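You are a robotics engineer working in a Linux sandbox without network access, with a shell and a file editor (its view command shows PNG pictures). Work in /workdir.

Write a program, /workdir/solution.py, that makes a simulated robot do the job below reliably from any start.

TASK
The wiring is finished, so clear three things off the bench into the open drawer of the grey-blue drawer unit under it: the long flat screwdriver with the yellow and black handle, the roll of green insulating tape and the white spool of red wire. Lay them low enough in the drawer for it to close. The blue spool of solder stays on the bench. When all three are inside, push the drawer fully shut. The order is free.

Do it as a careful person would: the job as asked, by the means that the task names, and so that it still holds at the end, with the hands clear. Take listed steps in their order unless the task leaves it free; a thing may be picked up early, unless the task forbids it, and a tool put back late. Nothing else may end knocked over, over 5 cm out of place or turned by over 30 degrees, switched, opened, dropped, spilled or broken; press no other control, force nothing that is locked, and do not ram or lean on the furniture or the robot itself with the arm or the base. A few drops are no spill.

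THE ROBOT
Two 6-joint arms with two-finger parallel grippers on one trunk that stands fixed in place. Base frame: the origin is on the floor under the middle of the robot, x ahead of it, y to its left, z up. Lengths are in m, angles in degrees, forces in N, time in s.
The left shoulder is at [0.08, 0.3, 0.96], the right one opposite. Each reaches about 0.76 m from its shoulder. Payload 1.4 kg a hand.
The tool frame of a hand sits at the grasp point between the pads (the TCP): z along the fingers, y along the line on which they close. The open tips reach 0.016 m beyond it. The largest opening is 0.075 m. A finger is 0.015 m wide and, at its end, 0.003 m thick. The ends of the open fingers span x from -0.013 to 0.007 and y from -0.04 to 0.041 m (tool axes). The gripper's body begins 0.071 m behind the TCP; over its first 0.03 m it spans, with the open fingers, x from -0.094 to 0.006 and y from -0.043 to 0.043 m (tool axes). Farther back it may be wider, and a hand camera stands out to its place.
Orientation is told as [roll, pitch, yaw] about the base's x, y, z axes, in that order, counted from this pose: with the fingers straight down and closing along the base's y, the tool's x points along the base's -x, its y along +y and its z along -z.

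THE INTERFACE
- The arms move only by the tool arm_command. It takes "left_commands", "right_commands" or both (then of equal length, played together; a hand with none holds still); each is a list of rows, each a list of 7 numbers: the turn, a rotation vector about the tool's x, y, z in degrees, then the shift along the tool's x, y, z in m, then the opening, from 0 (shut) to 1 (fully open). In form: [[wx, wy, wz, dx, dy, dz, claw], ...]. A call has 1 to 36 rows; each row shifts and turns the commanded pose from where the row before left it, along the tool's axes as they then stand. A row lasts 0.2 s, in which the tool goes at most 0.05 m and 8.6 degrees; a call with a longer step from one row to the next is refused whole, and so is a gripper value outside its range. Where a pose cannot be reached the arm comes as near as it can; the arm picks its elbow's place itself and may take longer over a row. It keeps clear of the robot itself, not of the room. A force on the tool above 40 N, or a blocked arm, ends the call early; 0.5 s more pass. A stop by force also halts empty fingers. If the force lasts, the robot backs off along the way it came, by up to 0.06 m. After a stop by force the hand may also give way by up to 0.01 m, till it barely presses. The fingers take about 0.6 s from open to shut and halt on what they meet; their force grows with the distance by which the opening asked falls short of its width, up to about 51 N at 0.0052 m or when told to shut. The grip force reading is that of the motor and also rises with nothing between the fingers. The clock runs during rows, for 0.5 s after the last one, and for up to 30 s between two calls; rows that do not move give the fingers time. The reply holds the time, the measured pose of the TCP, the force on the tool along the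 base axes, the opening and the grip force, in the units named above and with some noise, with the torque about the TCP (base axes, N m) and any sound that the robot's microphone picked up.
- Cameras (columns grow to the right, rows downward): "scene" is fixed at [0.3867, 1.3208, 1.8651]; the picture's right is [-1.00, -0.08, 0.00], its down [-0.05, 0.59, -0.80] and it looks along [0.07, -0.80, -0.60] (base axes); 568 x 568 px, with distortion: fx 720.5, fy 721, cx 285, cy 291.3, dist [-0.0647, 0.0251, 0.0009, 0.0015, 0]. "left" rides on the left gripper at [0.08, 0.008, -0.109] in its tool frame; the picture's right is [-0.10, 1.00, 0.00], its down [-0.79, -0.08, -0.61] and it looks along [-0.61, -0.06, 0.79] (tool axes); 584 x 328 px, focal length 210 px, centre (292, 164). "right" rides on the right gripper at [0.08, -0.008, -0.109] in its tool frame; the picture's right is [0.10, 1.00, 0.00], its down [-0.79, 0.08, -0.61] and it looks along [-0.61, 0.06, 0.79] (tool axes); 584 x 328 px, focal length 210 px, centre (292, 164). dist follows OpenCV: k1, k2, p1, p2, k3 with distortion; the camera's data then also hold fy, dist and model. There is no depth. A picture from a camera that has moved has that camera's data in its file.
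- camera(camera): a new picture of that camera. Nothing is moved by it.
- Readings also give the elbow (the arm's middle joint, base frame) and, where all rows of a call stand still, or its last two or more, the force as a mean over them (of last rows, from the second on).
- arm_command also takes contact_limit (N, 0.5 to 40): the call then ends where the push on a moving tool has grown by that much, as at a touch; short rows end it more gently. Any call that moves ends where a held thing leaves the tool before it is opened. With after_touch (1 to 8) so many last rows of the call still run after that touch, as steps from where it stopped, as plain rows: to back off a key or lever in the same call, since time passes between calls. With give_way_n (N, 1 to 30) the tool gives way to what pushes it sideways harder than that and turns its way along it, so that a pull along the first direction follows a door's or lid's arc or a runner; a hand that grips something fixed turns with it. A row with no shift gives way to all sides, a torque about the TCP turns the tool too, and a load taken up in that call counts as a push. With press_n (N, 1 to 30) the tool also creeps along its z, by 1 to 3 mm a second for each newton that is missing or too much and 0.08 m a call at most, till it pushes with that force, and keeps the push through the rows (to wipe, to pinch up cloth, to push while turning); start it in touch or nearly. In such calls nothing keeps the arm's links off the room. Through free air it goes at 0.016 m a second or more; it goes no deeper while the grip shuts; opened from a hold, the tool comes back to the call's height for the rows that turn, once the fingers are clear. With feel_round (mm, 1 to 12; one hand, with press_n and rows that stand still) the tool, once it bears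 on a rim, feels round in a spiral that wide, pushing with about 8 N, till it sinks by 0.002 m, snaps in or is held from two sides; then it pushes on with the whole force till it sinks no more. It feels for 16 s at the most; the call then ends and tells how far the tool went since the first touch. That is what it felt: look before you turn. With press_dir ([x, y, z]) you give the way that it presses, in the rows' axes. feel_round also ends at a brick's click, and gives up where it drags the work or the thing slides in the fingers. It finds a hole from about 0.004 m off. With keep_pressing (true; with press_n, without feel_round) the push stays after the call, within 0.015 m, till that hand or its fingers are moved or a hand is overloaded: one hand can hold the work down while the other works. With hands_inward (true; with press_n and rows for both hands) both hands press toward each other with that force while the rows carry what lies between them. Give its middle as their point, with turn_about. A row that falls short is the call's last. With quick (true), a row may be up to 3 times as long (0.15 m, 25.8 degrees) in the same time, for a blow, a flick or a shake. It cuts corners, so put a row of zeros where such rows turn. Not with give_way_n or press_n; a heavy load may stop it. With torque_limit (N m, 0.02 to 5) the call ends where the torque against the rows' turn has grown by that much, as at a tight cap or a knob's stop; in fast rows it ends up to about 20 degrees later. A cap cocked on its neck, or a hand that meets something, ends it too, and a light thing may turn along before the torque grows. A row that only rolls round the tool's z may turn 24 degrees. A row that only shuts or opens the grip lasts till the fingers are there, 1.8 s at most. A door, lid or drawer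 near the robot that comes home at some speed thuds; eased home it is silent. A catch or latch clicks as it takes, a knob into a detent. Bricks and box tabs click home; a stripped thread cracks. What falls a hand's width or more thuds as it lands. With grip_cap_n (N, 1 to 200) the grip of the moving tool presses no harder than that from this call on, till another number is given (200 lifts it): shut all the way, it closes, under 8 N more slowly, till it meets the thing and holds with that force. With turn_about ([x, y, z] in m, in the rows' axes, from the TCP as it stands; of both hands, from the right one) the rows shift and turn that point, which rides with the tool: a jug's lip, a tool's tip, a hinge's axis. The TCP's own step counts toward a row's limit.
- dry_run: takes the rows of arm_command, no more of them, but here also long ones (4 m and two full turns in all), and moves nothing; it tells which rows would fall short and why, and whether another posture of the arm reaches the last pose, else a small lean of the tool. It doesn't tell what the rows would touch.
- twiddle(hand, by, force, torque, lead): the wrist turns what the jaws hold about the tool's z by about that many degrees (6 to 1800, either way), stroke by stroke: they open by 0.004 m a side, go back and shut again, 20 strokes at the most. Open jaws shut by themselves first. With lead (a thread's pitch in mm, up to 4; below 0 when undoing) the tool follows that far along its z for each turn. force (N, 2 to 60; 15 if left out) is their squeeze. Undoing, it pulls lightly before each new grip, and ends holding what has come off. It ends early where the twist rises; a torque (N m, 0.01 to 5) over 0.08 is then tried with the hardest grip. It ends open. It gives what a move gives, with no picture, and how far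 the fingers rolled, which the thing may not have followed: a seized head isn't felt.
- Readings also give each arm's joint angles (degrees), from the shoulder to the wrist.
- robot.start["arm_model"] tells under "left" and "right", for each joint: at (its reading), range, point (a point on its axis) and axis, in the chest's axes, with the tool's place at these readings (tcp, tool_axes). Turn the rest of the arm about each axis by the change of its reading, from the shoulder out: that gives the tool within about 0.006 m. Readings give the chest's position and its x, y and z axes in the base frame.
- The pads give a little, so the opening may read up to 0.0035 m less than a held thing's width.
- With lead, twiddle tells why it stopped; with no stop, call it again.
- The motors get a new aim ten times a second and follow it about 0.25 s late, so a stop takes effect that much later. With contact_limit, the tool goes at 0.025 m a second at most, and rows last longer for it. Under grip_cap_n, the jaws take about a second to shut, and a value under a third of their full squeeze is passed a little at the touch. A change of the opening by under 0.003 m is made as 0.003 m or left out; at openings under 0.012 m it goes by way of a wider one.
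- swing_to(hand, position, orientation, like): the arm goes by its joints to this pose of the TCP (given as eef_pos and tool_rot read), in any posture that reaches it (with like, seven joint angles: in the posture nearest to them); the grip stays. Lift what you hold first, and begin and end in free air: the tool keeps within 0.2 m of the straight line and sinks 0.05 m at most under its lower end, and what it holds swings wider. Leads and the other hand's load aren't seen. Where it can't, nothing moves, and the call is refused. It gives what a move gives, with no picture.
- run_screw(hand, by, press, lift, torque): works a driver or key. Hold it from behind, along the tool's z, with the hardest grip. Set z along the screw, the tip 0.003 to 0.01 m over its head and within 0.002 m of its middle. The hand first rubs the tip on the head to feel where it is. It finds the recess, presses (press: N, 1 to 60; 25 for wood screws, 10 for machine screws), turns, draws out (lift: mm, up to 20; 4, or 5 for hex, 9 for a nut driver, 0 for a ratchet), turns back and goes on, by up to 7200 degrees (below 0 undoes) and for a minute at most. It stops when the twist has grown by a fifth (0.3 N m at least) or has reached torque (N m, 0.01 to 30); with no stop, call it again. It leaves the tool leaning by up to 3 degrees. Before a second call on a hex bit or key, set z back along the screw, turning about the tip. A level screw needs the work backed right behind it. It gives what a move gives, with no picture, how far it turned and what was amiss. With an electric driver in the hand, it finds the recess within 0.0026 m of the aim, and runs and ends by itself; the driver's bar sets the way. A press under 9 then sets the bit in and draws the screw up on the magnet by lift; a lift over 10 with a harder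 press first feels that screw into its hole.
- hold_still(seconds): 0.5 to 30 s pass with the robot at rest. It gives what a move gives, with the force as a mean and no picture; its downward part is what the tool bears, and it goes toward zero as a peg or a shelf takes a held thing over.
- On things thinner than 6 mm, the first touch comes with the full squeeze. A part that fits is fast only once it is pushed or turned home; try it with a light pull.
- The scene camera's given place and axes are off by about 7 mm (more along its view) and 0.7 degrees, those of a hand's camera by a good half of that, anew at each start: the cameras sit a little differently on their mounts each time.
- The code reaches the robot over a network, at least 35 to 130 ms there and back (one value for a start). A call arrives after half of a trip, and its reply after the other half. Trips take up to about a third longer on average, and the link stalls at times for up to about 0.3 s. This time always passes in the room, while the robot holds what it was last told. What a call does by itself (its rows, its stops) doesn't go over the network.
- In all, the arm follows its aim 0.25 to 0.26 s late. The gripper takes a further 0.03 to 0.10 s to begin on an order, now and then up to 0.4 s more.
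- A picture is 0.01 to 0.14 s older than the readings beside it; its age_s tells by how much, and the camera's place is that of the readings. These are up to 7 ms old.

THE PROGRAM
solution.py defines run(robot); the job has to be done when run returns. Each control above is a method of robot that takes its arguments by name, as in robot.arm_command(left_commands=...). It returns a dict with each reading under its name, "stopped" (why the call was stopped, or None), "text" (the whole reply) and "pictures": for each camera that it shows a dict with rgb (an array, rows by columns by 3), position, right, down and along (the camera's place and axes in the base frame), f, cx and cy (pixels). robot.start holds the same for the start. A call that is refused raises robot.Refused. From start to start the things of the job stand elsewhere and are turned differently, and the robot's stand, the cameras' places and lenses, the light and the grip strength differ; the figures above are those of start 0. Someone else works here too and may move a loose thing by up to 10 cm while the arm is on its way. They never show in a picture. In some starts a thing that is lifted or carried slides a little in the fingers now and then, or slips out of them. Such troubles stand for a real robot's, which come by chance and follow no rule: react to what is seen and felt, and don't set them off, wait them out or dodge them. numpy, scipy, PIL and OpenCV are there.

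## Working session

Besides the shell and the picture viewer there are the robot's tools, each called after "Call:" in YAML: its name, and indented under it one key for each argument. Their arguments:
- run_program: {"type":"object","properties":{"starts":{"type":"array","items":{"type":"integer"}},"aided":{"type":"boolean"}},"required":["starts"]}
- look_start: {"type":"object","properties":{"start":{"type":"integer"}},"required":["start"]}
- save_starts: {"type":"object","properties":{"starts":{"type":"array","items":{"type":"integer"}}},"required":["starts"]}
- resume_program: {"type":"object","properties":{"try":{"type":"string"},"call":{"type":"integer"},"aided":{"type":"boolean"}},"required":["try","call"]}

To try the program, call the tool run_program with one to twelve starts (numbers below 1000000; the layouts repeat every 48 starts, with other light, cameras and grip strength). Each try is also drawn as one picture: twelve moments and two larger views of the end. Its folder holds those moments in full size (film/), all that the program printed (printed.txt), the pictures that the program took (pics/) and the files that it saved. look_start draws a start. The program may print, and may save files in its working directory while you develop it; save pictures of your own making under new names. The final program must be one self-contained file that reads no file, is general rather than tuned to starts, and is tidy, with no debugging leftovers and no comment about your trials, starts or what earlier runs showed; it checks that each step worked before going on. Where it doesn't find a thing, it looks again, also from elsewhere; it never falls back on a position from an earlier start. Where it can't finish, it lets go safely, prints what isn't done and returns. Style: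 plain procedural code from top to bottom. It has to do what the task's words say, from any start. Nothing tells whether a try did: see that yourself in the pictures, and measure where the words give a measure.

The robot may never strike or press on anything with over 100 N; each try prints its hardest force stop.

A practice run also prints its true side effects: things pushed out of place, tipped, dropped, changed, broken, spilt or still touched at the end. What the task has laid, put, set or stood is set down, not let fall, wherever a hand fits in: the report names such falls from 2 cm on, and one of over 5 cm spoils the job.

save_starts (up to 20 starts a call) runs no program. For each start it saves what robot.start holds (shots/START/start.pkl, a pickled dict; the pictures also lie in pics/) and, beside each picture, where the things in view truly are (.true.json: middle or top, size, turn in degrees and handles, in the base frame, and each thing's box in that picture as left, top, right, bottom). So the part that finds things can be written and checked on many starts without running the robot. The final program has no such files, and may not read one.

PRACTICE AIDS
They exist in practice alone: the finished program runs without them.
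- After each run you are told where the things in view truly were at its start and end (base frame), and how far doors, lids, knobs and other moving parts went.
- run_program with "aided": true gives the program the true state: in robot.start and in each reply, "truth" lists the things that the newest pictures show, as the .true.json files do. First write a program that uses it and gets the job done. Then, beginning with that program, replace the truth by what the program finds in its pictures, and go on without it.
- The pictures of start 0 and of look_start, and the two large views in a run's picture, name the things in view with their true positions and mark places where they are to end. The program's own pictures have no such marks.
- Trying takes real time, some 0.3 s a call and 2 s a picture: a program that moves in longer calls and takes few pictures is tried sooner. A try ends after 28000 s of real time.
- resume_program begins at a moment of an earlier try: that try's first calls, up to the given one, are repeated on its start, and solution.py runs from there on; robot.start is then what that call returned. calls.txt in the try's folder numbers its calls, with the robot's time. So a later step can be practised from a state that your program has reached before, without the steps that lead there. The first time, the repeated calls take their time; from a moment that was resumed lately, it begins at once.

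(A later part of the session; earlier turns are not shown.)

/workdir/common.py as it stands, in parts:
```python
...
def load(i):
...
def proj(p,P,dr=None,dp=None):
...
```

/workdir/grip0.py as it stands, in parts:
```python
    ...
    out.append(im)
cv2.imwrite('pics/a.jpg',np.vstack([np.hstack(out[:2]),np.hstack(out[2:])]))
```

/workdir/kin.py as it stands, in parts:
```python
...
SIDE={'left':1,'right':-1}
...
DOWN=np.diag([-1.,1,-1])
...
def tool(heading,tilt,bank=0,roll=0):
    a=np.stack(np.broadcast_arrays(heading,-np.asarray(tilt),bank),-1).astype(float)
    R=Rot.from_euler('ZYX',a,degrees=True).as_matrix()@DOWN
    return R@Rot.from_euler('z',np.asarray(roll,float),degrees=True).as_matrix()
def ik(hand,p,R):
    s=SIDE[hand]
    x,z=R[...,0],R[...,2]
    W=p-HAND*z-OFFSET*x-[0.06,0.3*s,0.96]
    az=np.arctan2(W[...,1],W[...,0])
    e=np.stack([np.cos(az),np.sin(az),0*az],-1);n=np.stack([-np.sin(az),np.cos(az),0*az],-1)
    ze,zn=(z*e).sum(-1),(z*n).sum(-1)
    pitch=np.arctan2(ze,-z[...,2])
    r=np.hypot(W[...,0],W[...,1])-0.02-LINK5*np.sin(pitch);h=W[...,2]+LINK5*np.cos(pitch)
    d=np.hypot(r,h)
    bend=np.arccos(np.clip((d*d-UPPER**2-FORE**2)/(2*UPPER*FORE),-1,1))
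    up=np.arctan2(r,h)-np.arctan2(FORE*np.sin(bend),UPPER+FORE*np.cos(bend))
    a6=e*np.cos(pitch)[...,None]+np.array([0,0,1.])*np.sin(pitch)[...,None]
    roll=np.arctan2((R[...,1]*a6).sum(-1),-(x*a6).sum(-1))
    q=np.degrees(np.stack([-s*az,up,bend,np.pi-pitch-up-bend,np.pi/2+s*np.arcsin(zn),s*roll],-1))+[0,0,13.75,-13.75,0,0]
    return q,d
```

```bash
cd /workdir; sed -i 's/,s\*roll\]/,-s*roll]/' kin.py; python3 k1.py | head -6; cat > devlib.py <<'E'
import pickle
def pose(r,h):
    return np.array(r[h+'_eef_pos']),Rot.from_euler('xyz',r[h+'_tool_rot'],degrees=True).as_matrix()@DOWN
def rows_to(p0,R0,p1,R1,claw,step=.03,turn=6):
    w=Rot.from_matrix(R0.T@R1).as_rotvec()
    n=max(1,int(np.ceil(max(np.linalg.norm(p1-p0)/step,np.degrees(np.linalg.norm(w))/turn))))
    out=[]
    for k in range(n):
        R=R0@Rot.from_rotvec(w*k/n).as_matrix()
        out.append([*np.degrees(w/n).tolist(),*(R.T@(p1-p0)/n).tolist(),claw])
    return out
CMD={};CLAW={'left':1.,'right':1.};LOG=[]
def show(r,h,tag=''):
    p,R=pose(r,h);pc,Rc=CMD[h]
    print(tag,'t',r['time_s'],'p',p.round(4),'err',((p-pc)*1000).round(1),'rot',np.degrees(Rot.from_matrix(R@Rc.T).as_rotvec()).round(1),'F',r[h+'_force'],'w',r[h+'_width'],r[h+'_grasp_force'],'stop',r['stopped'])
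def go(robot,h,p,R=None,claw=None,tag='',step=.03,turn=6,still=0,**kw):
    if claw is not None: CLAW[h]=claw
    p=np.array(p,float);R=CMD[h][1] if R is None else R
    rows=rows_to(*CMD[h],p,R,CLAW[h],step,turn)+[[0]*6+[CLAW[h]]]*still
    for k in range(0,len(rows),36):
        r=robot.arm_command(**{h+'_commands':rows[k:k+36]},**kw)
        if r['stopped']: break
    CMD[h]=(p,R);show(r,h,tag)
    if r['stopped']: CMD[h]=pose(r,h)
    return r
def snap(robot,c,tag):
    r=robot.camera(camera=c);LOG.append((tag,c,r));pickle.dump(LOG,open('log.pkl','wb'));return r
def truth(r):
    t=r['truth'];t=t['things'] if isinstance(t,dict) else t
    return {x['name']:x for x in t}
E
cat > exp.py <<'E'
def run(robot):
    r=robot.start
    print(type(r['truth']),str(r['truth'])[:300])
    for h in SIDE: CMD[h]=pose(r,h)
    h='right';p0,R0=CMD[h]
    r=go(robot,h,p0,tag='zero');print(r['text'],list(r.keys()),list(r['pictures'].keys()))
    r=go(robot,h,p0,tag='zero')
    r=go(robot,h,p0+[0,0,.1],tag='up')
    r=go(robot,h,p0+[0,0,.1],tag='zero',still=4)
    r=go(robot,h,p0+[0,0,.1],tag='zero',still=4)
    r=go(robot,h,p0,tag='down')
    r=go(robot,h,p0,tag='zero',still=4)
    r=go(robot,h,[.4,-.2,.98],tool(40,30),tag='turn',step=.045,turn=8)
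    r=go(robot,h,[.4,-.2,.98],tag='zero',still=4);snap(robot,h,'a')
    r=go(robot,h,[.55,-.25,1.0],tool(5,0+30),tag='out');snap(robot,h,'b')
    r=go(robot,h,[.70,-.25,.98],tool(5,60),tag='far');snap(robot,h,'c')
    r=go(robot,h,[.70,-.25,.98],tag='zero',still=4)
    print(robot.dry_run(right_commands=rows_to(*CMD[h],np.array([.85,-.25,.98]),CMD[h][1],1))['text'])
    r=go(robot,h,[.85,-.25,.98],tag='too far');print(r['text'])
    CMD[h]=(np.array([.85,-.25,.98]),tool(5,60))
    r=go(robot,h,[.70,-.25,.98],tag='back')
    CMD[h]=pose(r,h)
    r=go(robot,h,[.4,-.1,.98],tool(40,10),tag='in');snap(robot,h,'d')
    r=go(robot,h,[.38,-.1,.8],tool(45,10),tag='in');snap(robot,h,'e')
    r=go(robot,h,[.38,-.1,.65],tool(60,20),tag='in');snap(robot,h,'f');snap(robot,'scene','f');snap(robot,'left','f')
    r=go(robot,h,[.41,-.05,.56],tool(70,20),tag='in');snap(robot,h,'g');snap(robot,'scene','g')
    r=go(robot,h,[.41,-.05,.50],tag='touch',contact_limit=4,step=.005);print(r['text']);snap(robot,h,'h')
    r=go(robot,h,CMD[h][0],tag='zero',still=4)
    r=go(robot,h,CMD[h][0]+[0,0,.05],tag='up')
    r=go(robot,h,[.38,-.1,.8],tool(45,10),tag='in')
E
cat kin.py devlib.py exp.py > solution.py
```

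```text
left [ 0.1 26.6 93.3 59.9 90.4 -0.2] [0.1, 26.7, 0.0, 93.1, 60.0, 90.4, -0.2] 0.3968674754300048 0.0004885325774184697
right [-0.3 26.6 93.4 59.7 90.4 -0.2] [-0.3, 26.7, 0.0, 93.3, 59.7, 90.4, -0.2] 0.3965919705565911 0.00048183940422068705
left [-62.1  24.4  97.1  58.4  90.6 -61.9] [-62.0, 24.6, 0.0, 97.0, 58.4, 90.6, -61.8] 0.38558718244540474 0.0004905185019137936
right [-0.2 26.6 93.5 59.5 90.5 -0.2] [-0.2, 26.7, 0.0, 93.3, 59.7, 90.5, -0.2] 0.39633458143695377 0.0008265354983739356
left [-0.3 26.5 92.9 61.5 90.3 -0.3] [-0.3, 26.6, 0.0, 92.8, 61.5, 90.3, -0.3] 0.3980972287297104 0.0006
right [-0.2 26.6 93.5 59.7 90.4 -0.3] [-0.2, 26.7, 0.0, 93.3, 59.8, 90.4, -0.3] 0.39635683461395693 0.0006812177657347634
```

Call:
run_program:
  starts: [0]
  aided: true

```text
start 0: the program ran to its end; ended at 36 s after 34 calls; force stops 0; side effects: none; picture: runs/005_start0/film.png
truly, at the start (base frame, m): flat screwdriver middle [0.577, 0.1, 0.865], turned -115.0 degrees; second drawer inside top [0.548, -0.02, 0.503], turned -90.0 degrees; insulating tape middle [0.621, 0.314, 0.859], turned 124.0 degrees; spool of red wire middle [0.627, -0.232, 0.864], turned -46.0 degrees; second drawer middle [0.491, -0.02, 0.511], slid to 0.25 (shut 0.0, open 0.395); new brass piezo disc middle [0.805, 0.22, 0.85], turned -90.0 degrees
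truly, at the end (base frame, m): flat screwdriver middle [0.577, 0.1, 0.865], turned -115.0 degrees; second drawer inside top [0.548, -0.02, 0.503], turned -90.0 degrees; insulating tape middle [0.621, 0.314, 0.859], turned 124.0 degrees; spool of red wire middle [0.627, -0.232, 0.864], turned -46.0 degrees; second drawer middle [0.491, -0.02, 0.511], slid to 0.25 (shut 0.0, open 0.395); new brass piezo disc middle [0.805, 0.22, 0.85], turned -90.0 degrees; top drawer middle [0.741, -0.02, 0.616], slid to 0.0 (shut 0.0, open 0.395)
truly, parts that move: second drawer slides from 0 (shut) to 395 (open) mm: 250 at the start, 250 to 250 on the way, 250 at the end; glue gun trigger turns from 0 (shut) to 24 (open) degrees: -0 at the start, -0 to -0 on the way, -0 at the end; fume fan switch turns from -12 (shut) to 12 (open) degrees: -12 at the start, -12 to -12 on the way, -12 at the end; top drawer slides from 0 (shut) to 395 (open) mm: 0 at the start, 0 to 0 on the way, 0 at the end; amplifier gain knob turns from 0 (shut) to 270 (open) degrees: 0 at the start, 0 to 0 on the way, 0 at the end; third drawer slides from 0 (shut) to 395 (open) mm: 0 at the start, 0 to 0 on the way, 0 at the end; bottom drawer slides from 0 (shut) to 395 (open) mm: 0 at the start, 0 to 0 on the way, 0 at the end

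right_elbow: [0.325, -0.2801, 1.057]
right hand out of reach, approached as far as the arm can: row 3 (row 3: the arm is stretched; short by 0.025 m and 0.0 degrees)
right joints allow a turn about the tool's z of: [120.0, -110.0]
chest position: [0.0001, -0.0001, 0.96]
chest axes: [[1.0, 0.0, 0.0], [0.0, 1.0, 0.0], [0.0, 0.0, 1.0]]
back t 20.8 p [ 0.6026 -0.2497  0.9743] err [-97.4   0.3  -5.7] rot [-0.2  0.5  0.2] F [7.2, -0.2, 0.9] w 0.0749 0.1 stop None
in t 23.3 p [ 0.3984 -0.1012  0.9847] err [-1.6 -1.2  4.7] rot [ 0.5 -1.  -0.4] F [-1.3, -1.6, -1.3] w 0.0749 0.0 stop None
in t 25.3 p [ 0.3842 -0.0986  0.8067] err [4.2 1.4 6.7] rot [ 0.5 -1.2 -0.7] F [0.6, -0.1, 3.0] w 0.0749 0.0 stop None
in t 27.1 p [ 0.3834 -0.0958  0.6572] err [3.4 4.2 7.2] rot [ 0.2 -1.3 -0.2] F [-0.4, -0.4, 2.5] w 0.0749 0.0 stop None
in t 28.6 p [ 0.4168 -0.0476  0.5692] err [6.8 2.4 9.2] rot [ 0.6 -1.2 -0.6] F [-4.4, -3.7, 6.1] w 0.0749 0.0 stop None
touch t 31.6 p [ 0.4145 -0.0477  0.5229] err [ 4.5  2.3 22.9] rot [ 0.1 -0.5 -0.4] F [1.8, 1.4, 0.5] w 0.0749 0.0 stop stopped in row 12 (right hand): the force on the tool changed by as much as was asked; the commanded pose now lies on the row's line, as far along as the tool got
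time_s: 31.6
left_eef_pos: [0.398, 0.3005, 0.8854]
left_tool_rot: [0.4, -0.2, -0.3]
left_force: [-0.5, -0.4, -0.3]
left_wrist_torque: [0.01, 0.01, 0.01]
left_width: 0.0749
left_grasp_force: 0.1
left_joint angles: [0.1, 26.7, 0.0, 93.1, 59.9, 90.4, -0.2]
left_elbow: [0.1993, 0.3, 1.1961]
right_eef_pos: [0.4145, -0.0477, 0.5229]
right_tool_rot: [-0.5, -20.3, 69.8]
right_force: [1.8, 1.4, 0.5]
right_wrist_torque: [0.01, 0.18, 0.06]
right_width: 0.0749
right_grasp_force: 0.0
right_joint angles: [34.4, 83.8, 0.0, 82.4, -3.3, 78.8, -33.7]
right_elbow: [0.2929, -0.1411, 0.989]
right joints allow a turn about the tool's z of: [160.0, -80.0]
chest position: [0.0001, -0.0001, 0.96]
chest axes: [[1.0, 0.0, 0.0], [0.0, 1.0, 0.0], [0.0, 0.0, 1.0]]
stopped in row 12 (right hand): the force on the tool changed by as much as was asked; the commanded pose now lies on the row's line, as far along as the tool got
zero t 33.3 p [ 0.4144 -0.0477  0.5231] err [-0.1  0.   0.2] rot [ 0.1 -0.1 -0. ] F [2.1, 1.9, -1.9] w 0.0749 0.0 stop None
up t 34.2 p [ 0.4106 -0.0504  0.5682] err [-3.9 -2.7 -4.7] rot [0. 0. 0.] F [4.3, 2.1, -4.7] w 0.0749 0.1 stop None
in t 36.4 p [ 0.3728 -0.102   0.7931] err [-7.2 -2.  -6.9] rot [-0.4  0.8  0.8] F [-3.6, -2.3, -1.4] w 0.0749 0.1 stop None
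```

```bash
cd /workdir; ls runs/005_start0 runs/005_start0/pics; head -c 5500 runs/005_start0/printed.txt; head -20 runs/005_start0/calls.txt
```

```text
runs/005_start0:
calls.txt
film
film.png
log.pkl
pics
printed.txt
solution.py

runs/005_start0/pics:
000_left.json
000_left.png
000_right.json
000_right.png
000_scene.json
000_scene.png
012_right.json
012_right.png
014_right.json
014_right.png
016_right.json
016_right.png
024_right.json
024_right.png
026_right.json
026_right.png
028_right.json
028_right.png
029_scene.json
029_scene.png
030_left.json
030_left.png
032_right.json
032_right.png
033_scene.json
033_scene.png
035_right.json
035_right.png
<class 'list'> [{'name': 'flat screwdriver', 'centre': [0.577, 0.1, 0.865], 'size': [0.214, 0.034, 0.031], 'yaw': -115.0, 'tilt': 0, 'foot_top_z': [0.85, 0.881], 'handles': [[0.602, 0.155, 0.865]]}, {'name': 'second drawer inside', 'top': [0.548, -0.02, 0.503], 'size': [0.331, 0.406], 'yaw': -90.0}, {'name': 'insu
zero t 0.8 p [ 0.3982 -0.3032  0.8849] err [ 0.  -0.3  0. ] rot [0. 0. 0.] F [0.3, -0.4, 0.1] w 0.0749 0.0 stop None
time_s: 0.8
left_eef_pos: [0.3979, 0.3005, 0.8854]
left_tool_rot: [0.4, -0.2, -0.3]
left_force: [-0.1, -0.2, -0.1]
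left_mean force: [0.28, -0.06, -0.11]
left_wrist_torque: [-0.03, 0.01, 0.0]
left_width: 0.0749
left_grasp_force: 0.1
left_joint angles: [0.1, 26.7, 0.0, 93.1, 59.9, 90.4, -0.2]
left_elbow: [0.1993, 0.3, 1.1961]
right_eef_pos: [0.3982, -0.3032, 0.8849]
right_tool_rot: [-0.4, -0.3, -0.1]
right_force: [0.3, -0.4, 0.1]
right_mean force: [0.13, 0.08, -0.23]
right_wrist_torque: [-0.01, 0.0, 0.01]
right_width: 0.0749
right_grasp_force: 0.0
right_joint angles: [-0.3, 26.7, 0.0, 93.3, 59.7, 90.4, -0.2]
right_elbow: [0.199, -0.3011, 1.1961]
right joints allow a turn about the tool's z of: [120.0, -120.0]
chest position: [0.0001, -0.0001, 0.96]
chest axes: [[1.0, 0.0, 0.0], [0.0, 1.0, 0.0], [0.0, 0.0, 1.0]] ['stopped', 'text', 'time_s', 'left_eef_pos', 'left_tool_rot', 'left_force', 'left_mean force', 'left_wrist_torque', 'left_width', 'left_grasp_force', 'left_joint angles', 'left_elbow', 'right_eef_pos', 'right_tool_rot', 'right_force', 'right_mean force', 'right_wrist_torque', 'right_width', 'right_grasp_force', 'right_joint angles', 'right_elbow', "right joints allow a turn about the tool's z of", 'chest position', 'chest axes', 'truth', 'pictures'] []
zero t 1.5 p [ 0.3982 -0.3032  0.8849] err [ 0.  -0.3  0. ] rot [0. 0. 0.] F [0.1, 0.1, 0.1] w 0.0749 0.0 stop None
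up t 2.9 p [ 0.3964 -0.3037  0.9772] err [-1.8 -0.8 -7.7] rot [ 0.   1.  -0.1] F [-1.4, -0.4, -3.5] w 0.0749 0.0 stop None
zero t 4.4 p [ 0.3971 -0.3033  0.9781] err [-1.1 -0.4 -6.8] rot [0.  0.8 0. ] F [-0.2, -0.3, -0.3] w 0.0749 0.0 stop None
zero t 6.0 p [ 0.3972 -0.3033  0.9782] err [-1.  -0.4 -6.7] rot [0.  0.8 0. ] F [-0.1, -0.3, -2.2] w 0.0749 0.0 stop None
down t 7.3 p [ 0.3987 -0.3034  0.889 ] err [ 0.5 -0.5  4.1] rot [-0.  -0.7  0. ] F [2.6, -1.1, 2.3] w 0.0749 0.0 stop None
zero t 8.9 p [ 0.3985 -0.3033  0.8889] err [ 0.3 -0.4  4. ] rot [-0.  -0.6  0. ] F [-0.7, -0.2, 1.1] w 0.0749 0.0 stop None
turn t 10.8 p [ 0.4008 -0.2007  0.9768] err [ 0.8 -0.7 -3.2] rot [-0.4  0.6 -0.7] F [2.7, 0.7, -0.6] w 0.0749 0.0 stop None
zero t 12.4 p [ 0.4007 -0.2005  0.9767] err [ 0.7 -0.5 -3.3] rot [-0.4  0.6 -0.7] F [2.9, -0.7, 0.6] w 0.0749 0.1 stop None
out t 14.3 p [ 0.5501 -0.247   1.0038] err [0.1 3.  3.8] rot [-0.  -0.6  0.5] F [-11.3, -0.4, -4.6] w 0.0749 0.0 stop None
far t 16.1 p [ 0.6986 -0.2474  0.983 ] err [-1.4  2.6  3. ] rot [-0.1 -0.   0. ] F [-13.8, -0.7, -2.7] w 0.0749 0.1 stop None
zero t 17.7 p [ 0.6986 -0.2475  0.9831] err [-1.4  2.5  3.1] rot [-0.1 -0.   0. ] F [-6.7, -0.9, -0.2] w 0.0749 0.0 stop None
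right hand would fall short: row 3, 4, 5, 6 (row 3: the arm is stretched; short by 0.027 m and 0.0 degrees; no clear posture reaches the last pose from here)
too far t 19.0 p [ 0.7494 -0.2473  0.9786] err [-100.6    2.7   -1.4] rot [-0.  -0.1 -0.2] F [-4.1, 1.0, 0.3] w 0.0749 0.0 stop None
time_s: 19.0
left_eef_pos: [0.398, 0.3006, 0.8854]
left_tool_rot: [0.4, -0.2, -0.3]
left_force: [-0.2, -1.0, -0.1]
left_wrist_torque: [0.0, 0.0, 0.0]
left_width: 0.0749
left_grasp_force: 0.1
left_joint angles: [0.1, 26.7, 0.0, 93.1, 59.9, 90.4, -0.2]
left_elbow: [0.1993, 0.3, 1.1961]
right_eef_pos: [0.7494, -0.2473, 0.9786]
right_tool_rot: [-0.1, -60.1, 4.9]
right_force: [-4.1, 1.0, 0.3]
right_wrist_torque: [0.02, -0.13, -0.07]
right_width: 0.0749
right_grasp_force: 0.0
right_joint angles: [4.3, 68.4, 0.0, 17.0, 34.4, 89.6, -0.3]
right_elbow: [0.325, -0.2801, 1.057]
right hand out of reach, approached as far as the arm can: row 3 (row 3: the arm is stretched; short by 0.025 m and 0.0 degrees)
right joints allow a turn about the tool's z of: [120.0, -110.0]
chest position: [0.0001, -0.0001, 0.96]
chest axes: [[1.0, 0.0, 0.0], [0.0, 1.0, 0.0], [0.0, 0.0, 1.0]]
back t 20.8 p [ 0.6026 -0.2497  0.9743] err [-97.4   0.3  -5.7] rot [-0.2  0.5  0.2] F [7.2, -0.2, 0.9] w 0.0749 0.1 stop None
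in t 23.3 p [ 0.3984 -0.1012  0.9847] err [-1.6 -1.2  4.7] rot [ 0.5 -1.  -0.4] F [-1.3, -1.6, -1.3] w 0.0749 0.0 stop None
in t 25.3 p [ 0.3842 -0.0986  0.8067] err [4.2 1.4 6.7] rot [ 0.5 -1.2 -0.7] F [0.6, -0.1, 3.0] w 0.0749 0.0 stop None
in t 27.1 p [ 0.3834 -0.0958  0.6572] err [3.4 4.2 7.2] rot [ 0.2 -1.3 -0.2] F [-0.4, -0.4, 2.5] w 0.0749 0.0 stop None
in t 28.6 p [ 0.4168 -0.0476  0.5692] err [6.8 2.4 9.2] rot [ 0.6 -1.2 -0.6] F [-4.4, -3.7, 6.1] w 0.0749 0.0 stop None
touch t 31.6 p [ 0.4145 -0.0477  0.5229] err [ 4.5  2.3 22.9] rot [ 0.1 -0.5 -0.4] F [1.8, 1.4, 0.5] w 0.0749 0.0 stop stopped in row 12 (right hand): the force on the tool changed by as much as was asked; the commanded pose now lies on the row's line, as far along as the tool got
time_s: 31.6
left_eef_pos: [0.398, 0.3005, 0.8854]
left_tool_rot: [0.4, -0.2, -0.3]
left_force: [-0.5, -0.4, -0.3]
left_wrist_torque: [0.01, 0.01, 0.01]
left_width: 0.0749
left_grasp_force: 0.1
left_joint angles: [0.1, 26.7, 0.0, 93.1, 59.9, 90.4, -0.2]
left_elbow: [0.1993, 0.3, 1.1961]
right_eef_pos: [0.4145, -0.0477, 0.5229]
right_tool_rot: [-0.5, -20.3, 69.8]
right_force: [1.1 0.8 s arm_command
2 1.5 s arm_command
3 2.9 s arm_command
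4 4.4 s arm_command
5 6.0 s arm_command
6 7.3 s arm_command
7 8.9 s arm_command
8 10.8 s arm_command
9 12.4 s arm_command
10 12.4 s camera
11 14.3 s arm_command
12 14.3 s camera
13 16.1 s arm_command
14 16.1 s camera
15 17.7 s arm_command
16 17.7 s dry_run
17 19.0 s arm_command
18 20.8 s arm_command
19 23.3 s arm_command
20 23.4 s camera
```

```bash
cd /workdir; cat >> common.py <<'E'
def frame(T):
    a=np.radians(T['second drawer inside']['yaw']+90)
    h=np.array(T['second drawer']['handles'][0]); h[2]=0
    return h,Rot.from_euler('z',a).as_matrix()
WIRE=[((.0405,-.206,.572),(.0405,.206,.572)),((.057,-.206,.572),(.057,.206,.572)),((.07,-.1655,.546),(.07,.1655,.546)),((.07,-.1655,.546),(.29,-.1655,.546)),((.07,.1655,.546),(.29,.1655,.546)),
((.29,-.206,.575),(.29,.206,.575)),((.285,-.211,.695),(.285,.211,.695)),((.245,-.331,.85),(.245,1,.85)),((.245,-.331,.85),(.9,-.331,.85)),((0,-.06,.52),(0,.06,.52)),((.25,-.06,.626),(.25,.06,.626))]
def overlay(p,T,F,dr=None,dp=None,im=None):
    im=p['rgb'][:,:,::-1].copy() if im is None else im
    for a,b in WIRE:
        P=np.linspace(a,b,30)@F[1].T+F[0]
        P=P[(P-p['position'])@p['along']>.03]
        if len(P)>1: cv2.polylines(im,[proj(p,P,dr,dp).clip(-9999,9999).round().astype(np.int32)],False,(0,255,255),1)
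    for n in ('spool of red wire','insulating tape','flat screwdriver'):
        if n in T and (np.array(T[n]['centre'])-p['position'])@p['along']>.02:
            cv2.circle(im,tuple(int(v) for v in proj(p,T[n]['centre'],dr,dp)[0].round()),3,(255,0,255),-1)
    return im
def sheet(ims,cols,name,w=584,h=328):
    out=[]
    for im in ims:
        s=min(w/im.shape[1],h/im.shape[0]);im=cv2.resize(im,None,fx=s,fy=s,interpolation=cv2.INTER_AREA) if s!=1 else im
        o=np.zeros((h,w,3),np.uint8);o[:im.shape[0],:im.shape[1]]=im[:h,:w];out.append(o)
    while len(out)%cols: out.append(np.zeros((h,w,3),np.uint8))
    cv2.imwrite(name,np.vstack([np.hstack(out[k:k+cols]) for k in range(0,len(out),cols)]))
E
python3 - <<'E'
from common import *
L=pickle.load(open('runs/005_start0/log.pkl','rb'));d,T,B,F=load(0)
ims=[]
for tag,c,r in L:
    if c!='scene':
        im=overlay(r['pictures'][c],T,F);cv2.putText(im,tag,(5,20),0,.7,(0,0,255),2);ims.append(im)
sheet(ims,3,'pics/a.jpg')
E
```

```text
(no output)
```

View /workdir/pics/a.jpg

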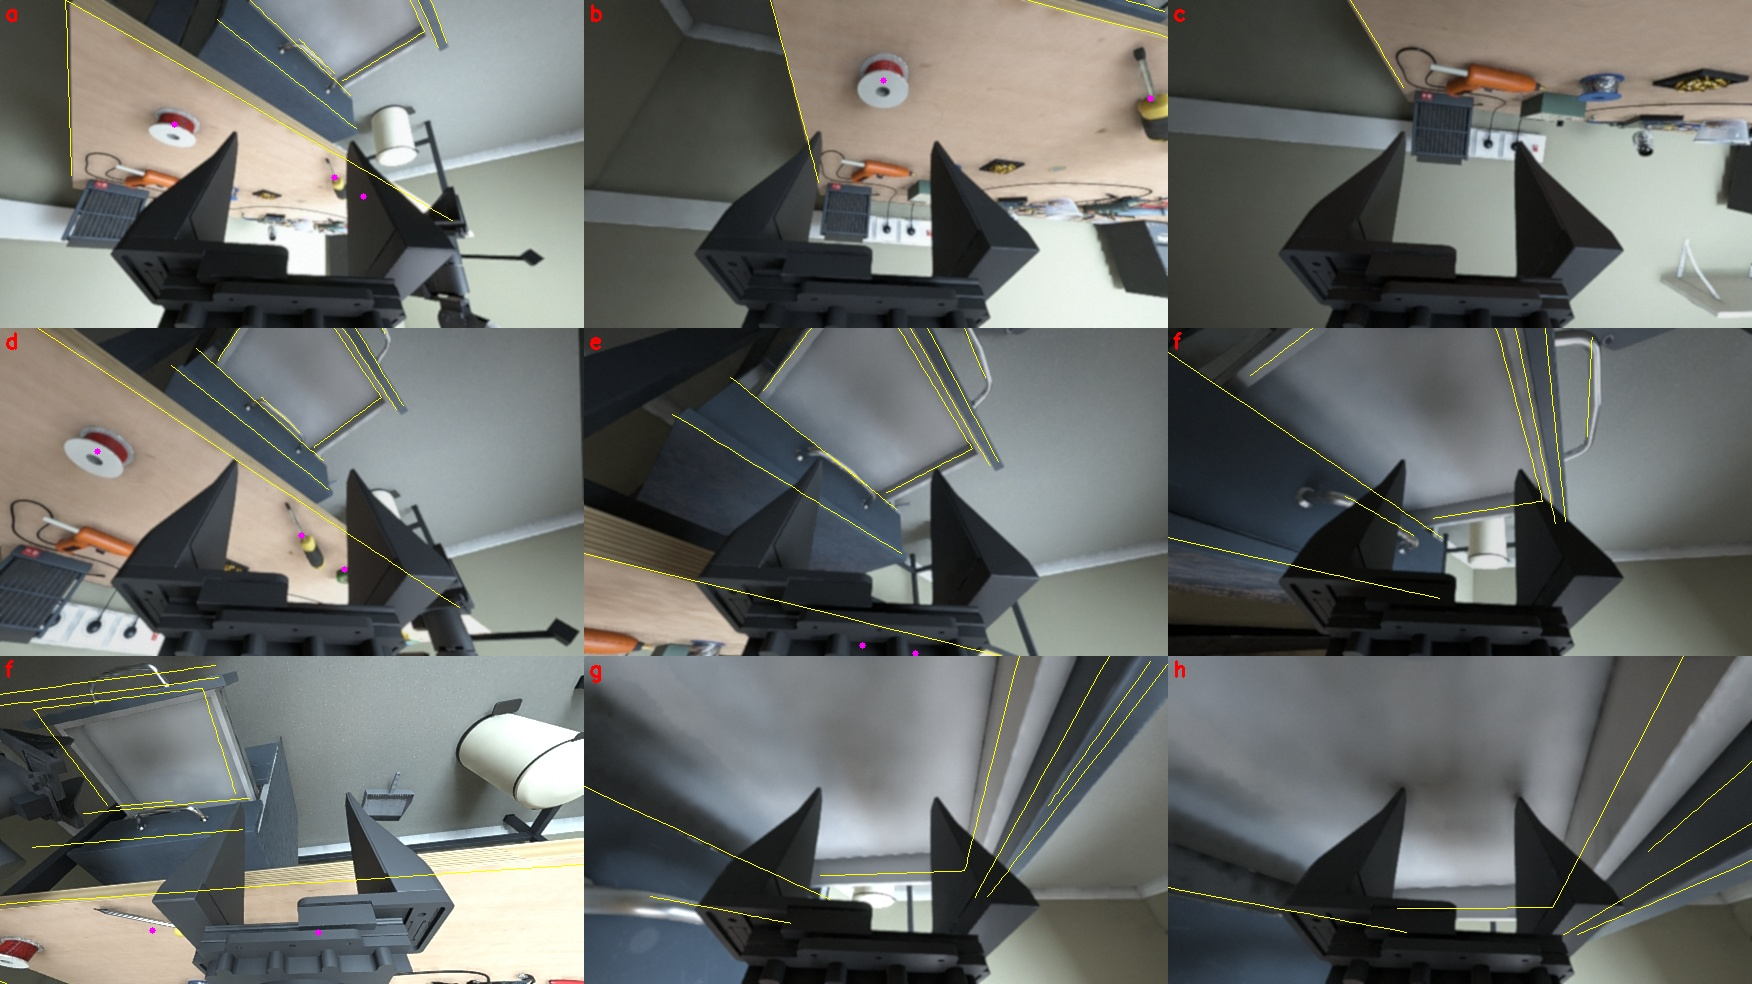

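```bash
cd /workdir; cat >> devlib.py <<'E'
def far_pose(h,tip,roll,dmax=.507):
    az=np.degrees(np.arctan2(tip[1]-.3*SIDE[h],tip[0]-.06))
    for tilt in range(20,76,2):
        R=tool(az,tilt,0,roll);p=tip-.016*R[:,2]+[0,0,.004]
        q,d=ik(h,p,R)
        if d<dmax: break
    print('tilt',tilt,'d',d,q.round(0));return p,R
E
cat > exp.py <<'E'
def run(robot):
    r=robot.start;T=truth(r)
    for h in SIDE: CMD[h]=pose(r,h)
    for name in ('spool of red wire','insulating tape','flat screwdriver'):
        t=T[name];c=np.array(t['handles'][0] if 'handles' in t else t['centre']);c[2]=t['foot_top_z'][1]
        h=min(SIDE,key=lambda h:np.hypot(c[0]-.06,c[1]-.3*SIDE[h]))
        u=np.array([c[0]-.06,c[1]-.3*SIDE[h],0]);rr=np.linalg.norm(u);u/=rr
        print(name,h,rr)
        if rr<.66: continue
        p,R=far_pose(h,c+(.008*u if 'tape' in name else 0),-90*SIDE[h])
        p0,R0=CMD[h]
        go(robot,h,p0+[0,0,.1],claw=0)
        go(robot,h,p-.08*u+[0,0,.07],R,tag='pre');snap(robot,h,'pre')
        go(robot,h,p+[0,0,.02],tag='over');snap(robot,h,'over')
        r=go(robot,h,p-[0,0,.025],tag='touch',contact_limit=3,step=.005);snap(robot,h,'touch');snap(robot,'scene','touch')
        CMD[h]=(np.array([p[0],p[1],CMD[h][0][2]]),R)
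        for k in range(2):
            r=go(robot,h,CMD[h][0]-.06*u,tag='drag',step=.008,press_n=3,press_dir=(R.T@[0,0,-1]).tolist());print(r['text'].split('\n')[-1]);print(truth(snap(robot,h,'drag'))[name])
        r=go(robot,h,CMD[h][0]+[0,0,.08],tag='up');snap(robot,h,'up')
        go(robot,h,p0+[0,0,.1],R0)
E
cat kin.py devlib.py exp.py > solution.py
```

```text
(no output)
```

Call:
run_program:
  starts: [30,35]
  aided: true

```text
start 30: the program ran to its end; ended at 52 s after 45 calls; force stops 0; side effects: none; picture: runs/006_start30/film.png
truly, at the start (base frame, m): flat screwdriver middle [0.662, -0.088, 0.865], turned -142.0 degrees; second drawer inside top [0.598, -0.12, 0.503], turned -90.0 degrees; insulating tape middle [0.75, 0.289, 0.859], turned 82.0 degrees; spool of red wire middle [0.814, -0.251, 0.864], turned -119.0 degrees; second drawer middle [0.541, -0.12, 0.511], slid to 0.25 (shut 0.0, open 0.395)
truly, at the end (base frame, m): flat screwdriver middle [0.719, -0.068, 0.865], turned -148.0 degrees; second drawer inside top [0.598, -0.12, 0.503], turned -90.0 degrees; insulating tape middle [0.75, 0.289, 0.859], turned 82.0 degrees; spool of red wire middle [0.819, -0.251, 0.864], turned -119.0 degrees; second drawer middle [0.541, -0.12, 0.511], slid to 0.25 (shut 0.0, open 0.395)
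truly, parts that move: second drawer slides from 0 (shut) to 395 (open) mm: 250 at the start, 250 to 250 on the way, 250 at the end; glue gun trigger turns from 0 (shut) to 24 (open) degrees: -0 at the start, -0 to -0 on the way, -0 at the end; top drawer slides from 0 (shut) to 395 (open) mm: 0 at the start, 0 to 0 on the way, 0 at the end; amplifier gain knob turns from 0 (shut) to 270 (open) degrees: 0 at the start, 0 to 0 on the way, 0 at the end; fume fan switch turns from -12 (shut) to 12 (open) degrees: -12 at the start, -12 to -12 on the way, -12 at the end
 0.0], [0.0, 1.0, 0.0], [0.0, 0.0, 1.0]]
{'name': 'insulating tape', 'centre': [0.75, 0.289, 0.859], 'size': [0.062, 0.062, 0.019], 'yaw': 82.0, 'tilt': 0, 'foot_top_z': [0.85, 0.869]}
drag t 30.2 p [0.6318 0.2892 0.8653] err [  5.3  -1.8 -50.9] rot [-0.1 -0.7  0.3] F [6.5, 0.1, -0.7] w 0.0 40.0 stop None
chest axes: [[1.0, 0.0, 0.0], [0.0, 1.0, 0.0], [0.0, 0.0, 1.0]]
{'name': 'insulating tape', 'centre': [0.75, 0.289, 0.859], 'size': [0.062, 0.062, 0.019], 'yaw': 82.0, 'tilt': 0, 'foot_top_z': [0.85, 0.869]}
up t 31.4 p [0.6262 0.2905 0.9352] err [ -0.3  -0.5 -61. ] rot [-0.1  0.8  0.1] F [-1.6, -0.3, -2.8] w 0.0 40.5 stop None
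 t 35.4 p [0.4006 0.3007 0.9293] err [  2.9  -1.5 -55.2] rot [-0.   0.4  0.6] F [0.5, 1.3, -0.5] w 0.0 39.7 stop None
flat screwdriver right 0.6951273264661663
tilt 46 d 0.5031916310913332 [17. 66. 40. 29. 87. 87.]
 t 36.8 p [ 0.3955 -0.3058  1.0179] err [ -3.2  -6.4 -66. ] rot [ 0.5 -3.9 -0.1] F [-3.0, 0.5, -3.2] w 0.0 44.0 stop None
pre t 40.1 p [ 0.6257 -0.0914  0.9283] err [  2.1  -7.6 -37.8] rot [ 0.9 -4.5  0. ] F [-6.9, -2.0, 1.2] w 0.0 43.7 stop None
over t 41.6 p [ 0.7135 -0.0577  0.9111] err [15.2 -2.6 -5. ] rot [ 2.4 -8.2  0.4] F [-14.1, -4.4, 3.2] w 0.0 43.0 stop None
touch t 42.7 p [ 0.7132 -0.0578  0.9083] err [14.9 -2.7 37.2] rot [ 2.6 -8.   0.6] F [3.1, 1.0, 1.0] w 0.0 43.4 stop stopped in row 2 (right hand): the force on the tool changed by as much as was asked; the commanded pose now lies on the row's line, as far along as the tool got
drag t 45.0 p [ 0.6661 -0.0721  0.8856] err [ 23.9   4.5 -22.7] rot [ 3.6 -9.9  0.9] F [8.0, 3.3, 0.3] w 0.0 43.7 stop None
chest axes: [[1.0, 0.0, 0.0], [0.0, 1.0, 0.0], [0.0, 0.0, 1.0]]
{'name': 'flat screwdriver', 'centre': [0.718, -0.068, 0.865], 'size': [0.214, 0.034, 0.031], 'yaw': -149.0, 'tilt': 2, 'foot_top_z': [0.846, 0.884], 'handles': [[0.77, -0.037, 0.866]]}
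drag t 47.2 p [ 0.6284 -0.09    0.883 ] err [ 42.2   8.1 -25.3] rot [  5.3 -15.2   0.5] F [6.4, 3.2, 1.7] w 0.0 44.2 stop None
chest axes: [[1.0, 0.0, 0.0], [0.0, 1.0, 0.0], [0.0, 0.0, 1.0]]
{'name': 'flat screwdriver', 'centre': [0.719, -0.068, 0.865], 'size': [0.214, 0.034, 0.031], 'yaw': -148.0, 'tilt': 0, 'foot_top_z': [0.85, 0.881], 'handles': [[0.77, -0.036, 0.865]]}
up t 48.4 p [ 0.5944 -0.1015  0.9125] err [  8.2  -3.4 -75.8] rot [ 2.4 -6.6  0.5] F [1.0, 0.8, -2.4] w 0.0 43.7 stop None
 t 52.0 p [ 0.4019 -0.3084  0.9808] err [   3.2   -9.  -103.1] rot [ 2.5 -7.2  0.4] F [-2.8, 0.4, -0.7] w 0.0 43.8 stop None

start 35: the program ran to its end; ended at 17 s after 15 calls; force stops 0; side effects: none; picture: runs/006_start35/film.png
truly, at the start (base frame, m): flat screwdriver middle [0.695, -0.08, 0.865], turned 170.0 degrees; second drawer inside top [0.548, -0.07, 0.503], turned -90.0 degrees; insulating tape middle [0.673, 0.183, 0.859], turned -47.0 degrees; spool of red wire middle [0.687, -0.26, 0.864], turned -96.0 degrees; second drawer middle [0.491, -0.07, 0.511], slid to 0.25 (shut 0.0, open 0.395); new brass piezo disc middle [0.805, 0.17, 0.85], turned -90.0 degrees
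truly, at the end (base frame, m): flat screwdriver middle [0.695, -0.08, 0.865], turned 170.0 degrees; second drawer inside top [0.548, -0.07, 0.503], turned -90.0 degrees; insulating tape middle [0.673, 0.183, 0.859], turned -47.0 degrees; spool of red wire middle [0.687, -0.26, 0.864], turned -96.0 degrees; second drawer middle [0.491, -0.07, 0.511], slid to 0.25 (shut 0.0, open 0.395); new brass piezo disc middle [0.805, 0.17, 0.85], turned -90.0 degrees
truly, parts that move: second drawer slides from 0 (shut) to 395 (open) mm: 250 at the start, 250 to 250 on the way, 250 at the end; glue gun trigger turns from 0 (shut) to 24 (open) degrees: -0 at the start, -0 to -0 on the way, -0 at the end; top drawer slides from 0 (shut) to 395 (open) mm: 0 at the start, 0 to 0 on the way, 0 at the end; amplifier power key slides from 0 (shut) to 1 (open) mm: -0 at the start, -0 to -0 on the way, -0 at the end; amplifier gain knob turns from 0 (shut) to 270 (open) degrees: 0 at the start, 0 to 0 on the way, 0 at the end
spool of red wire right 0.6282746214833128
insulating tape left 0.6240657016693034
flat screwdriver right 0.7247875550807974
tilt 54 d 0.5048442958324114 [12. 70. 38. 19. 87. 87.]
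 t 1.4 p [ 0.3958 -0.2999  0.979 ] err [-0.9 -0.4 -5.4] rot [-0.   1.  -0.1] F [-0.9, -0.2, -3.1] w 0.0 38.4 stop None
pre t 5.0 p [ 0.6613 -0.1174  0.963 ] err [-3.7  0.4 -1.4] rot [-0.   0.5  0.2] F [-6.4, -1.1, 0.2] w 0.0 38.3 stop None
over t 6.7 p [ 0.7431 -0.0956  0.9225] err [ 1.5 -0.9  8.1] rot [ 0.2 -0.9  0.3] F [-5.4, -1.6, 1.0] w 0.0 39.0 stop None
touch t 7.7 p [ 0.7426 -0.0959  0.9226] err [ 1.  -1.2 53.2] rot [ 0.1 -0.5  0.3] F [-3.4, -0.2, -0.1] w 0.0 38.5 stop stopped in row 2 (right hand): the force on the tool changed by as much as was asked; the commanded pose now lies on the row's line, as far along as the tool got
drag t 10.1 p [ 0.6836 -0.1111  0.8891] err [ -0.6   0.9 -33.5] rot [-0.1  1.1 -0.2] F [9.8, 1.9, -1.6] w 0.0 39.2 stop None
chest axes: [[1.0, 0.0, 0.0], [0.0, 1.0, 0.0], [0.0, 0.0, 1.0]]
{'name': 'flat screwdriver', 'centre': [0.695, -0.08, 0.865], 'size': [0.214, 0.034, 0.031], 'yaw': 170.0, 'tilt': 0, 'foot_top_z': [0.85, 0.881], 'handles': [[0.754, -0.091, 0.865]]}
drag t 12.3 p [ 0.6264 -0.1283  0.8675] err [ -0.3   1.  -55.1] rot [-0.1  1.1 -0.4] F [6.1, 0.9, -1.6] w 0.0 39.1 stop None
chest axes: [[1.0, 0.0, 0.0], [0.0, 1.0, 0.0], [0.0, 0.0, 1.0]]
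{'name': 'flat screwdriver', 'centre': [0.695, -0.08, 0.865], 'size': [0.214, 0.034, 0.031], 'yaw': 170.0, 'tilt': 0, 'foot_top_z': [0.85, 0.881], 'handles': [[0.754, -0.091, 0.865]]}
up t 13.6 p [ 0.6238 -0.1295  0.9483] err [ -2.9  -0.2 -54.3] rot [-0.2  1.   0. ] F [-0.2, -0.3, -3.6] w 0.0 38.3 stop None
 t 17.3 p [ 0.3987 -0.2993  0.9343] err [  2.    0.2 -50.1] rot [ 0.2  0.2 -0.1] F [-1.2, -0.1, -0.8] w 0.0 38.5 stop None
```

```bash
cd /workdir; grep -v '^chest' runs/006_start30/printed.txt | cut -c1-210 | head -24; cat > showlog.py <<'E'
import sys
from common import *
L=pickle.load(open(sys.argv[1]+'/log.pkl','rb'))
ims=[]
for tag,c,r in L:
    im=r['pictures'][c]['rgb'][:,:,::-1].copy();cv2.putText(im,tag,(5,20),0,.7,(0,0,255),2);ims.append(im)
a=int(sys.argv[2]) if len(sys.argv)>2 else 0;b=int(sys.argv[3]) if len(sys.argv)>3 else 15
sheet(ims[a:b],3,'pics/a.jpg')
E
python3 showlog.py runs/006_start30 0 12
```

```text
spool of red wire right 0.7555904975580358
tilt 66 d 0.5037714597284567 [-1. 75. 39.  0. 86. 88.]
 t 1.4 p [ 0.3973 -0.3002  0.9784] err [-1.4 -0.8 -5.5] rot [ 0.1  0.8 -0. ] F [-3.3, 0.5, -1.6] w 0.0 43.6 stop None
pre t 5.5 p [ 0.7154 -0.2588  0.9614] err [-4.2 -1.7  2.9] rot [-0.   0.5  0.3] F [-11.0, -1.1, 1.7] w 0.0 43.8 stop None
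over t 6.9 p [ 0.8035 -0.2545  0.9438] err [ 4.1 -2.6 35.3] rot [ 0.1 -4.3  0.3] F [-15.1, 0.8, 2.8] w 0.0 43.5 stop None
touch t 8.0 p [ 0.8001 -0.2549  0.9237] err [ 0.7 -3.  60.2] rot [ 0.3 -2.6  0.3] F [-10.4, 0.5, -2.5] w 0.0 44.0 stop stopped in row 2 (right hand): the force on the tool changed by as much as was asked; the c
drag t 10.2 p [ 0.7444 -0.2566  0.9023] err [  4.9  -0.8 -21.4] rot [ 0.3 -3.1  0.2] F [11.6, -0.8, -4.2] w 0.0 44.1 stop None
{'name': 'spool of red wire', 'centre': [0.819, -0.251, 0.864], 'size': [0.062, 0.059, 0.028], 'yaw': -119.0, 'tilt': 0, 'foot_top_z': [0.85, 0.878]}
drag t 12.4 p [ 0.6896 -0.2617  0.8866] err [  9.9  -2.  -37.1] rot [ 0.4 -4.9  0.1] F [9.6, -0.2, -3.0] w 0.0 43.6 stop None
{'name': 'spool of red wire', 'centre': [0.819, -0.251, 0.864], 'size': [0.062, 0.059, 0.028], 'yaw': -119.0, 'tilt': 0, 'foot_top_z': [0.85, 0.878]}
up t 13.6 p [ 0.6791 -0.262   0.9561] err [ -0.6  -2.3 -47.6] rot [ 0.4 -3.4  0.1] F [4.9, 1.0, -1.7] w 0.0 44.2 stop None
 t 17.9 p [ 0.4023 -0.3054  0.9204] err [  3.6  -6.  -63.5] rot [ 0.5 -4.  -0.1] F [-3.1, -0.3, -2.6] w 0.0 44.6 stop None
insulating tape left 0.6900876755891239
tilt 46 d 0.5037719205344758 [-3. 67. 39. 28. 87. 87.]
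 t 19.3 p [0.3971 0.3016 0.9801] err [-0.6 -0.6 -4.4] rot [ 0.   0.8 -0.1] F [2.7, 1.0, 0.1] w 0.0 40.9 stop None
pre t 23.2 p [0.6655 0.2914 0.9617] err [-1.   1.1  7.6] rot [-0.1 -0.6  0. ] F [2.0, 1.5, 1.9] w 0.0 39.8 stop None
over t 24.6 p [0.7467 0.2911 0.9104] err [0.2 2.  6.3] rot [-0.1 -0.8  0. ] F [-16.4, -1.1, -0.2] w 0.0 40.7 stop None
touch t 25.7 p [0.7467 0.2909 0.9162] err [ 0.2  1.8 57.1] rot [-0.  -0.9 -0.1] F [-7.0, 0.1, -0.9] w 0.0 40.4 stop stopped in row 2 (left hand): the force on the tool changed by as much as was asked; the comma
drag t 28.0 p [0.686  0.2897 0.8791] err [ -0.5  -0.3 -37.1] rot [-0.2  1.1  0.2] F [12.5, 0.3, -1.5] w 0.0 39.7 stop None
{'name': 'insulating tape', 'centre': [0.75, 0.289, 0.859], 'size': [0.062, 0.062, 0.019], 'yaw': 82.0, 'tilt': 0, 'foot_top_z': [0.85, 0.869]}
drag t 30.2 p [0.6318 0.2892 0.8653] err [  5.3  -1.8 -50.9] rot [-0.1 -0.7  0.3] F [6.5, 0.1, -0.7] w 0.0 40.0 stop None
{'name': 'insulating tape', 'centre': [0.75, 0.289, 0.859], 'size': [0.062, 0.062, 0.019], 'yaw': 82.0, 'tilt': 0, 'foot_top_z': [0.85, 0.869]}
up t 31.4 p [0.6262 0.2905 0.9352] err [ -0.3  -0.5 -61. ] rot [-0.1  0.8  0.1] F [-1.6, -0.3, -2.8] w 0.0 40.5 stop None
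 t 35.4 p [0.4006 0.3007 0.9293] err [  2.9  -1.5 -55.2] rot [-0.   0.4  0.6] F [0.5, 1.3, -0.5] w 0.0 39.7 stop None
```

View /workdir/pics/a.jpg

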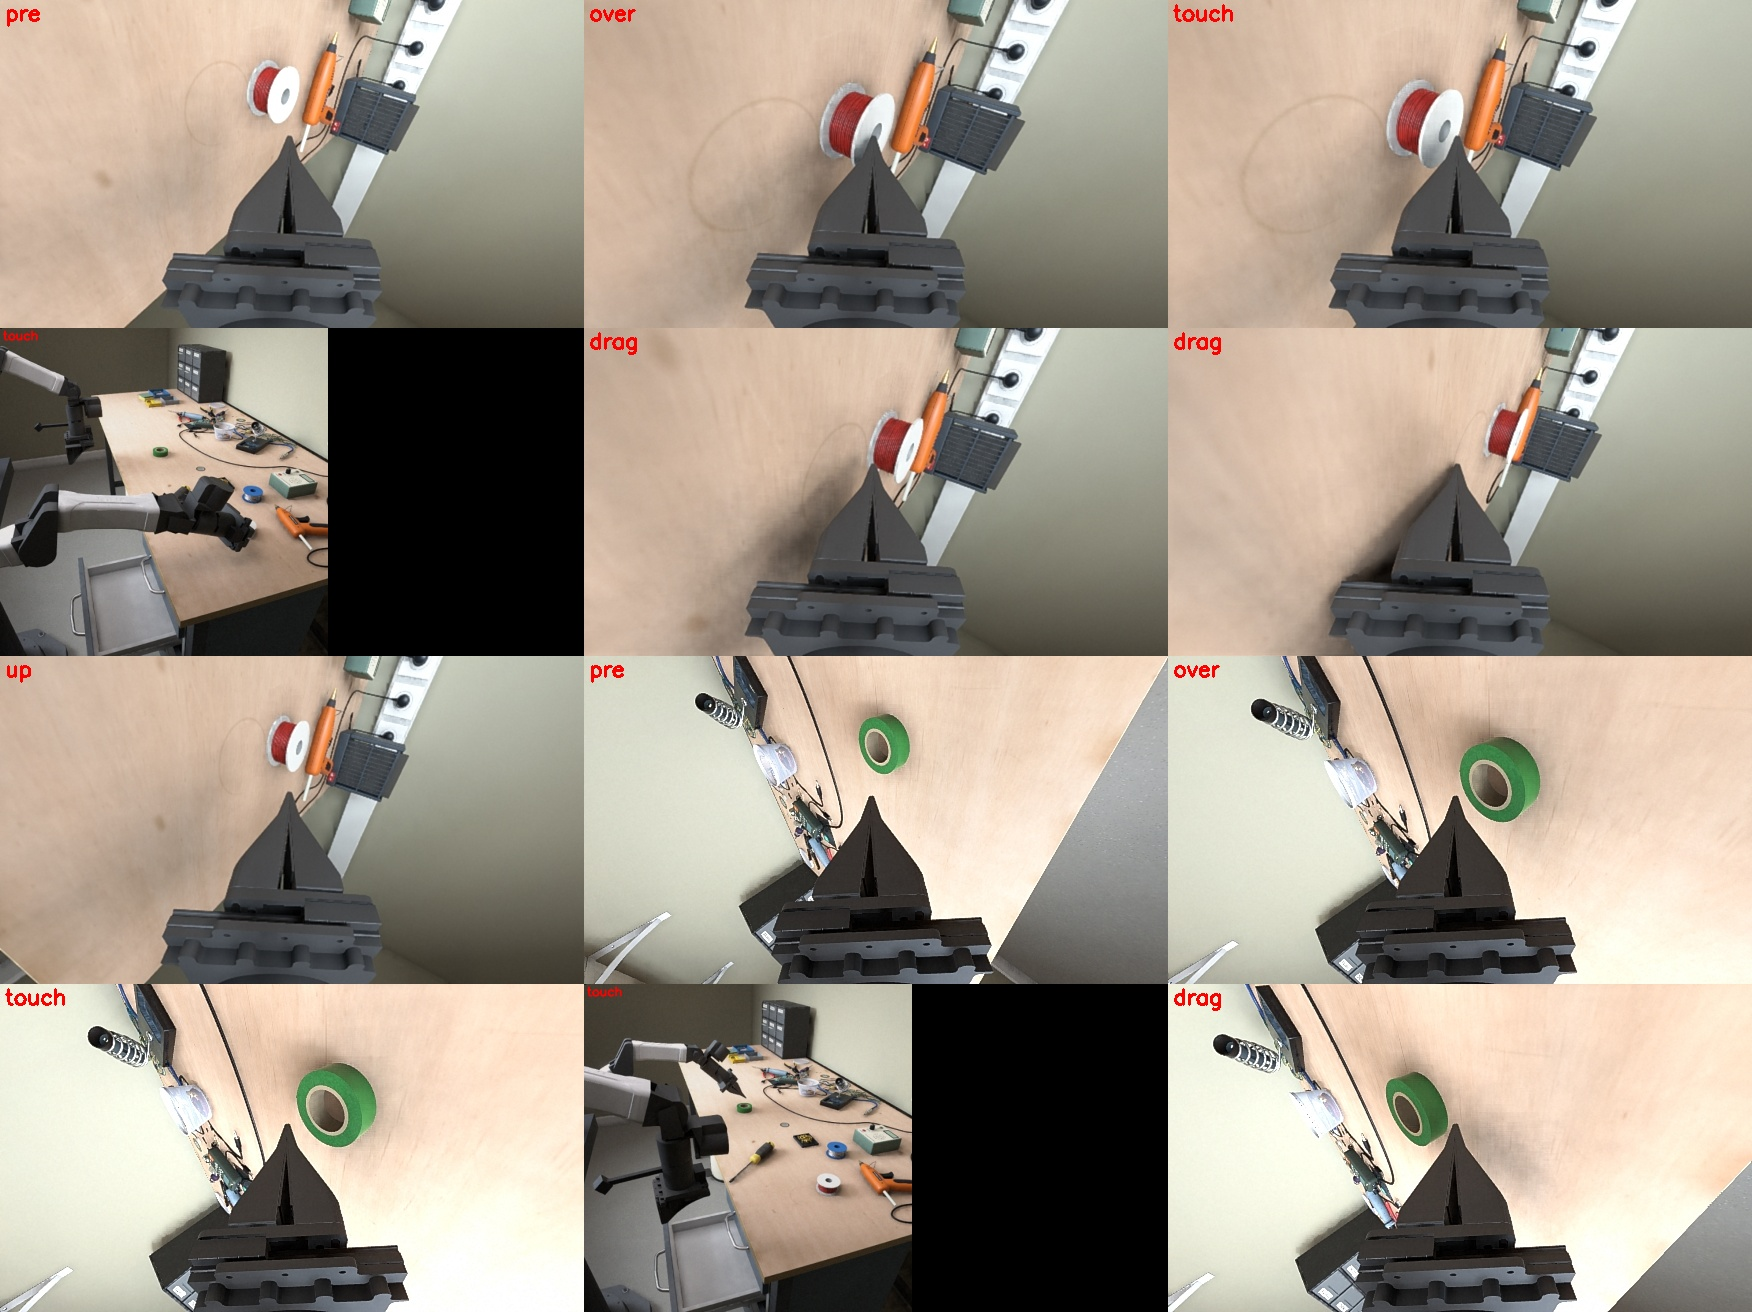

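```bash
cd /workdir; python3 - <<'E'
from common import *
L=pickle.load(open('runs/006_start30/log.pkl','rb'))
for tag,c,r in L[:12]:
    h='right' if r['time_s']<18 else 'left'
    p=r['pictures'][c]
    print(tag,c,r['time_s'],r[h+'_eef_pos'],r[h+'_tool_rot'],r[h+'_joint angles'],p['age_s'],[ (t['centre'],t.get('box'),proj(p,t['centre']).round()) for t in r['truth'] if t['name']==('spool of red wire' if h=='right' else 'insulating tape')])
E
```

```text
Traceback (most recent call last):
  File "<stdin>", line 4, in <module>
KeyError: 'time_s'
```

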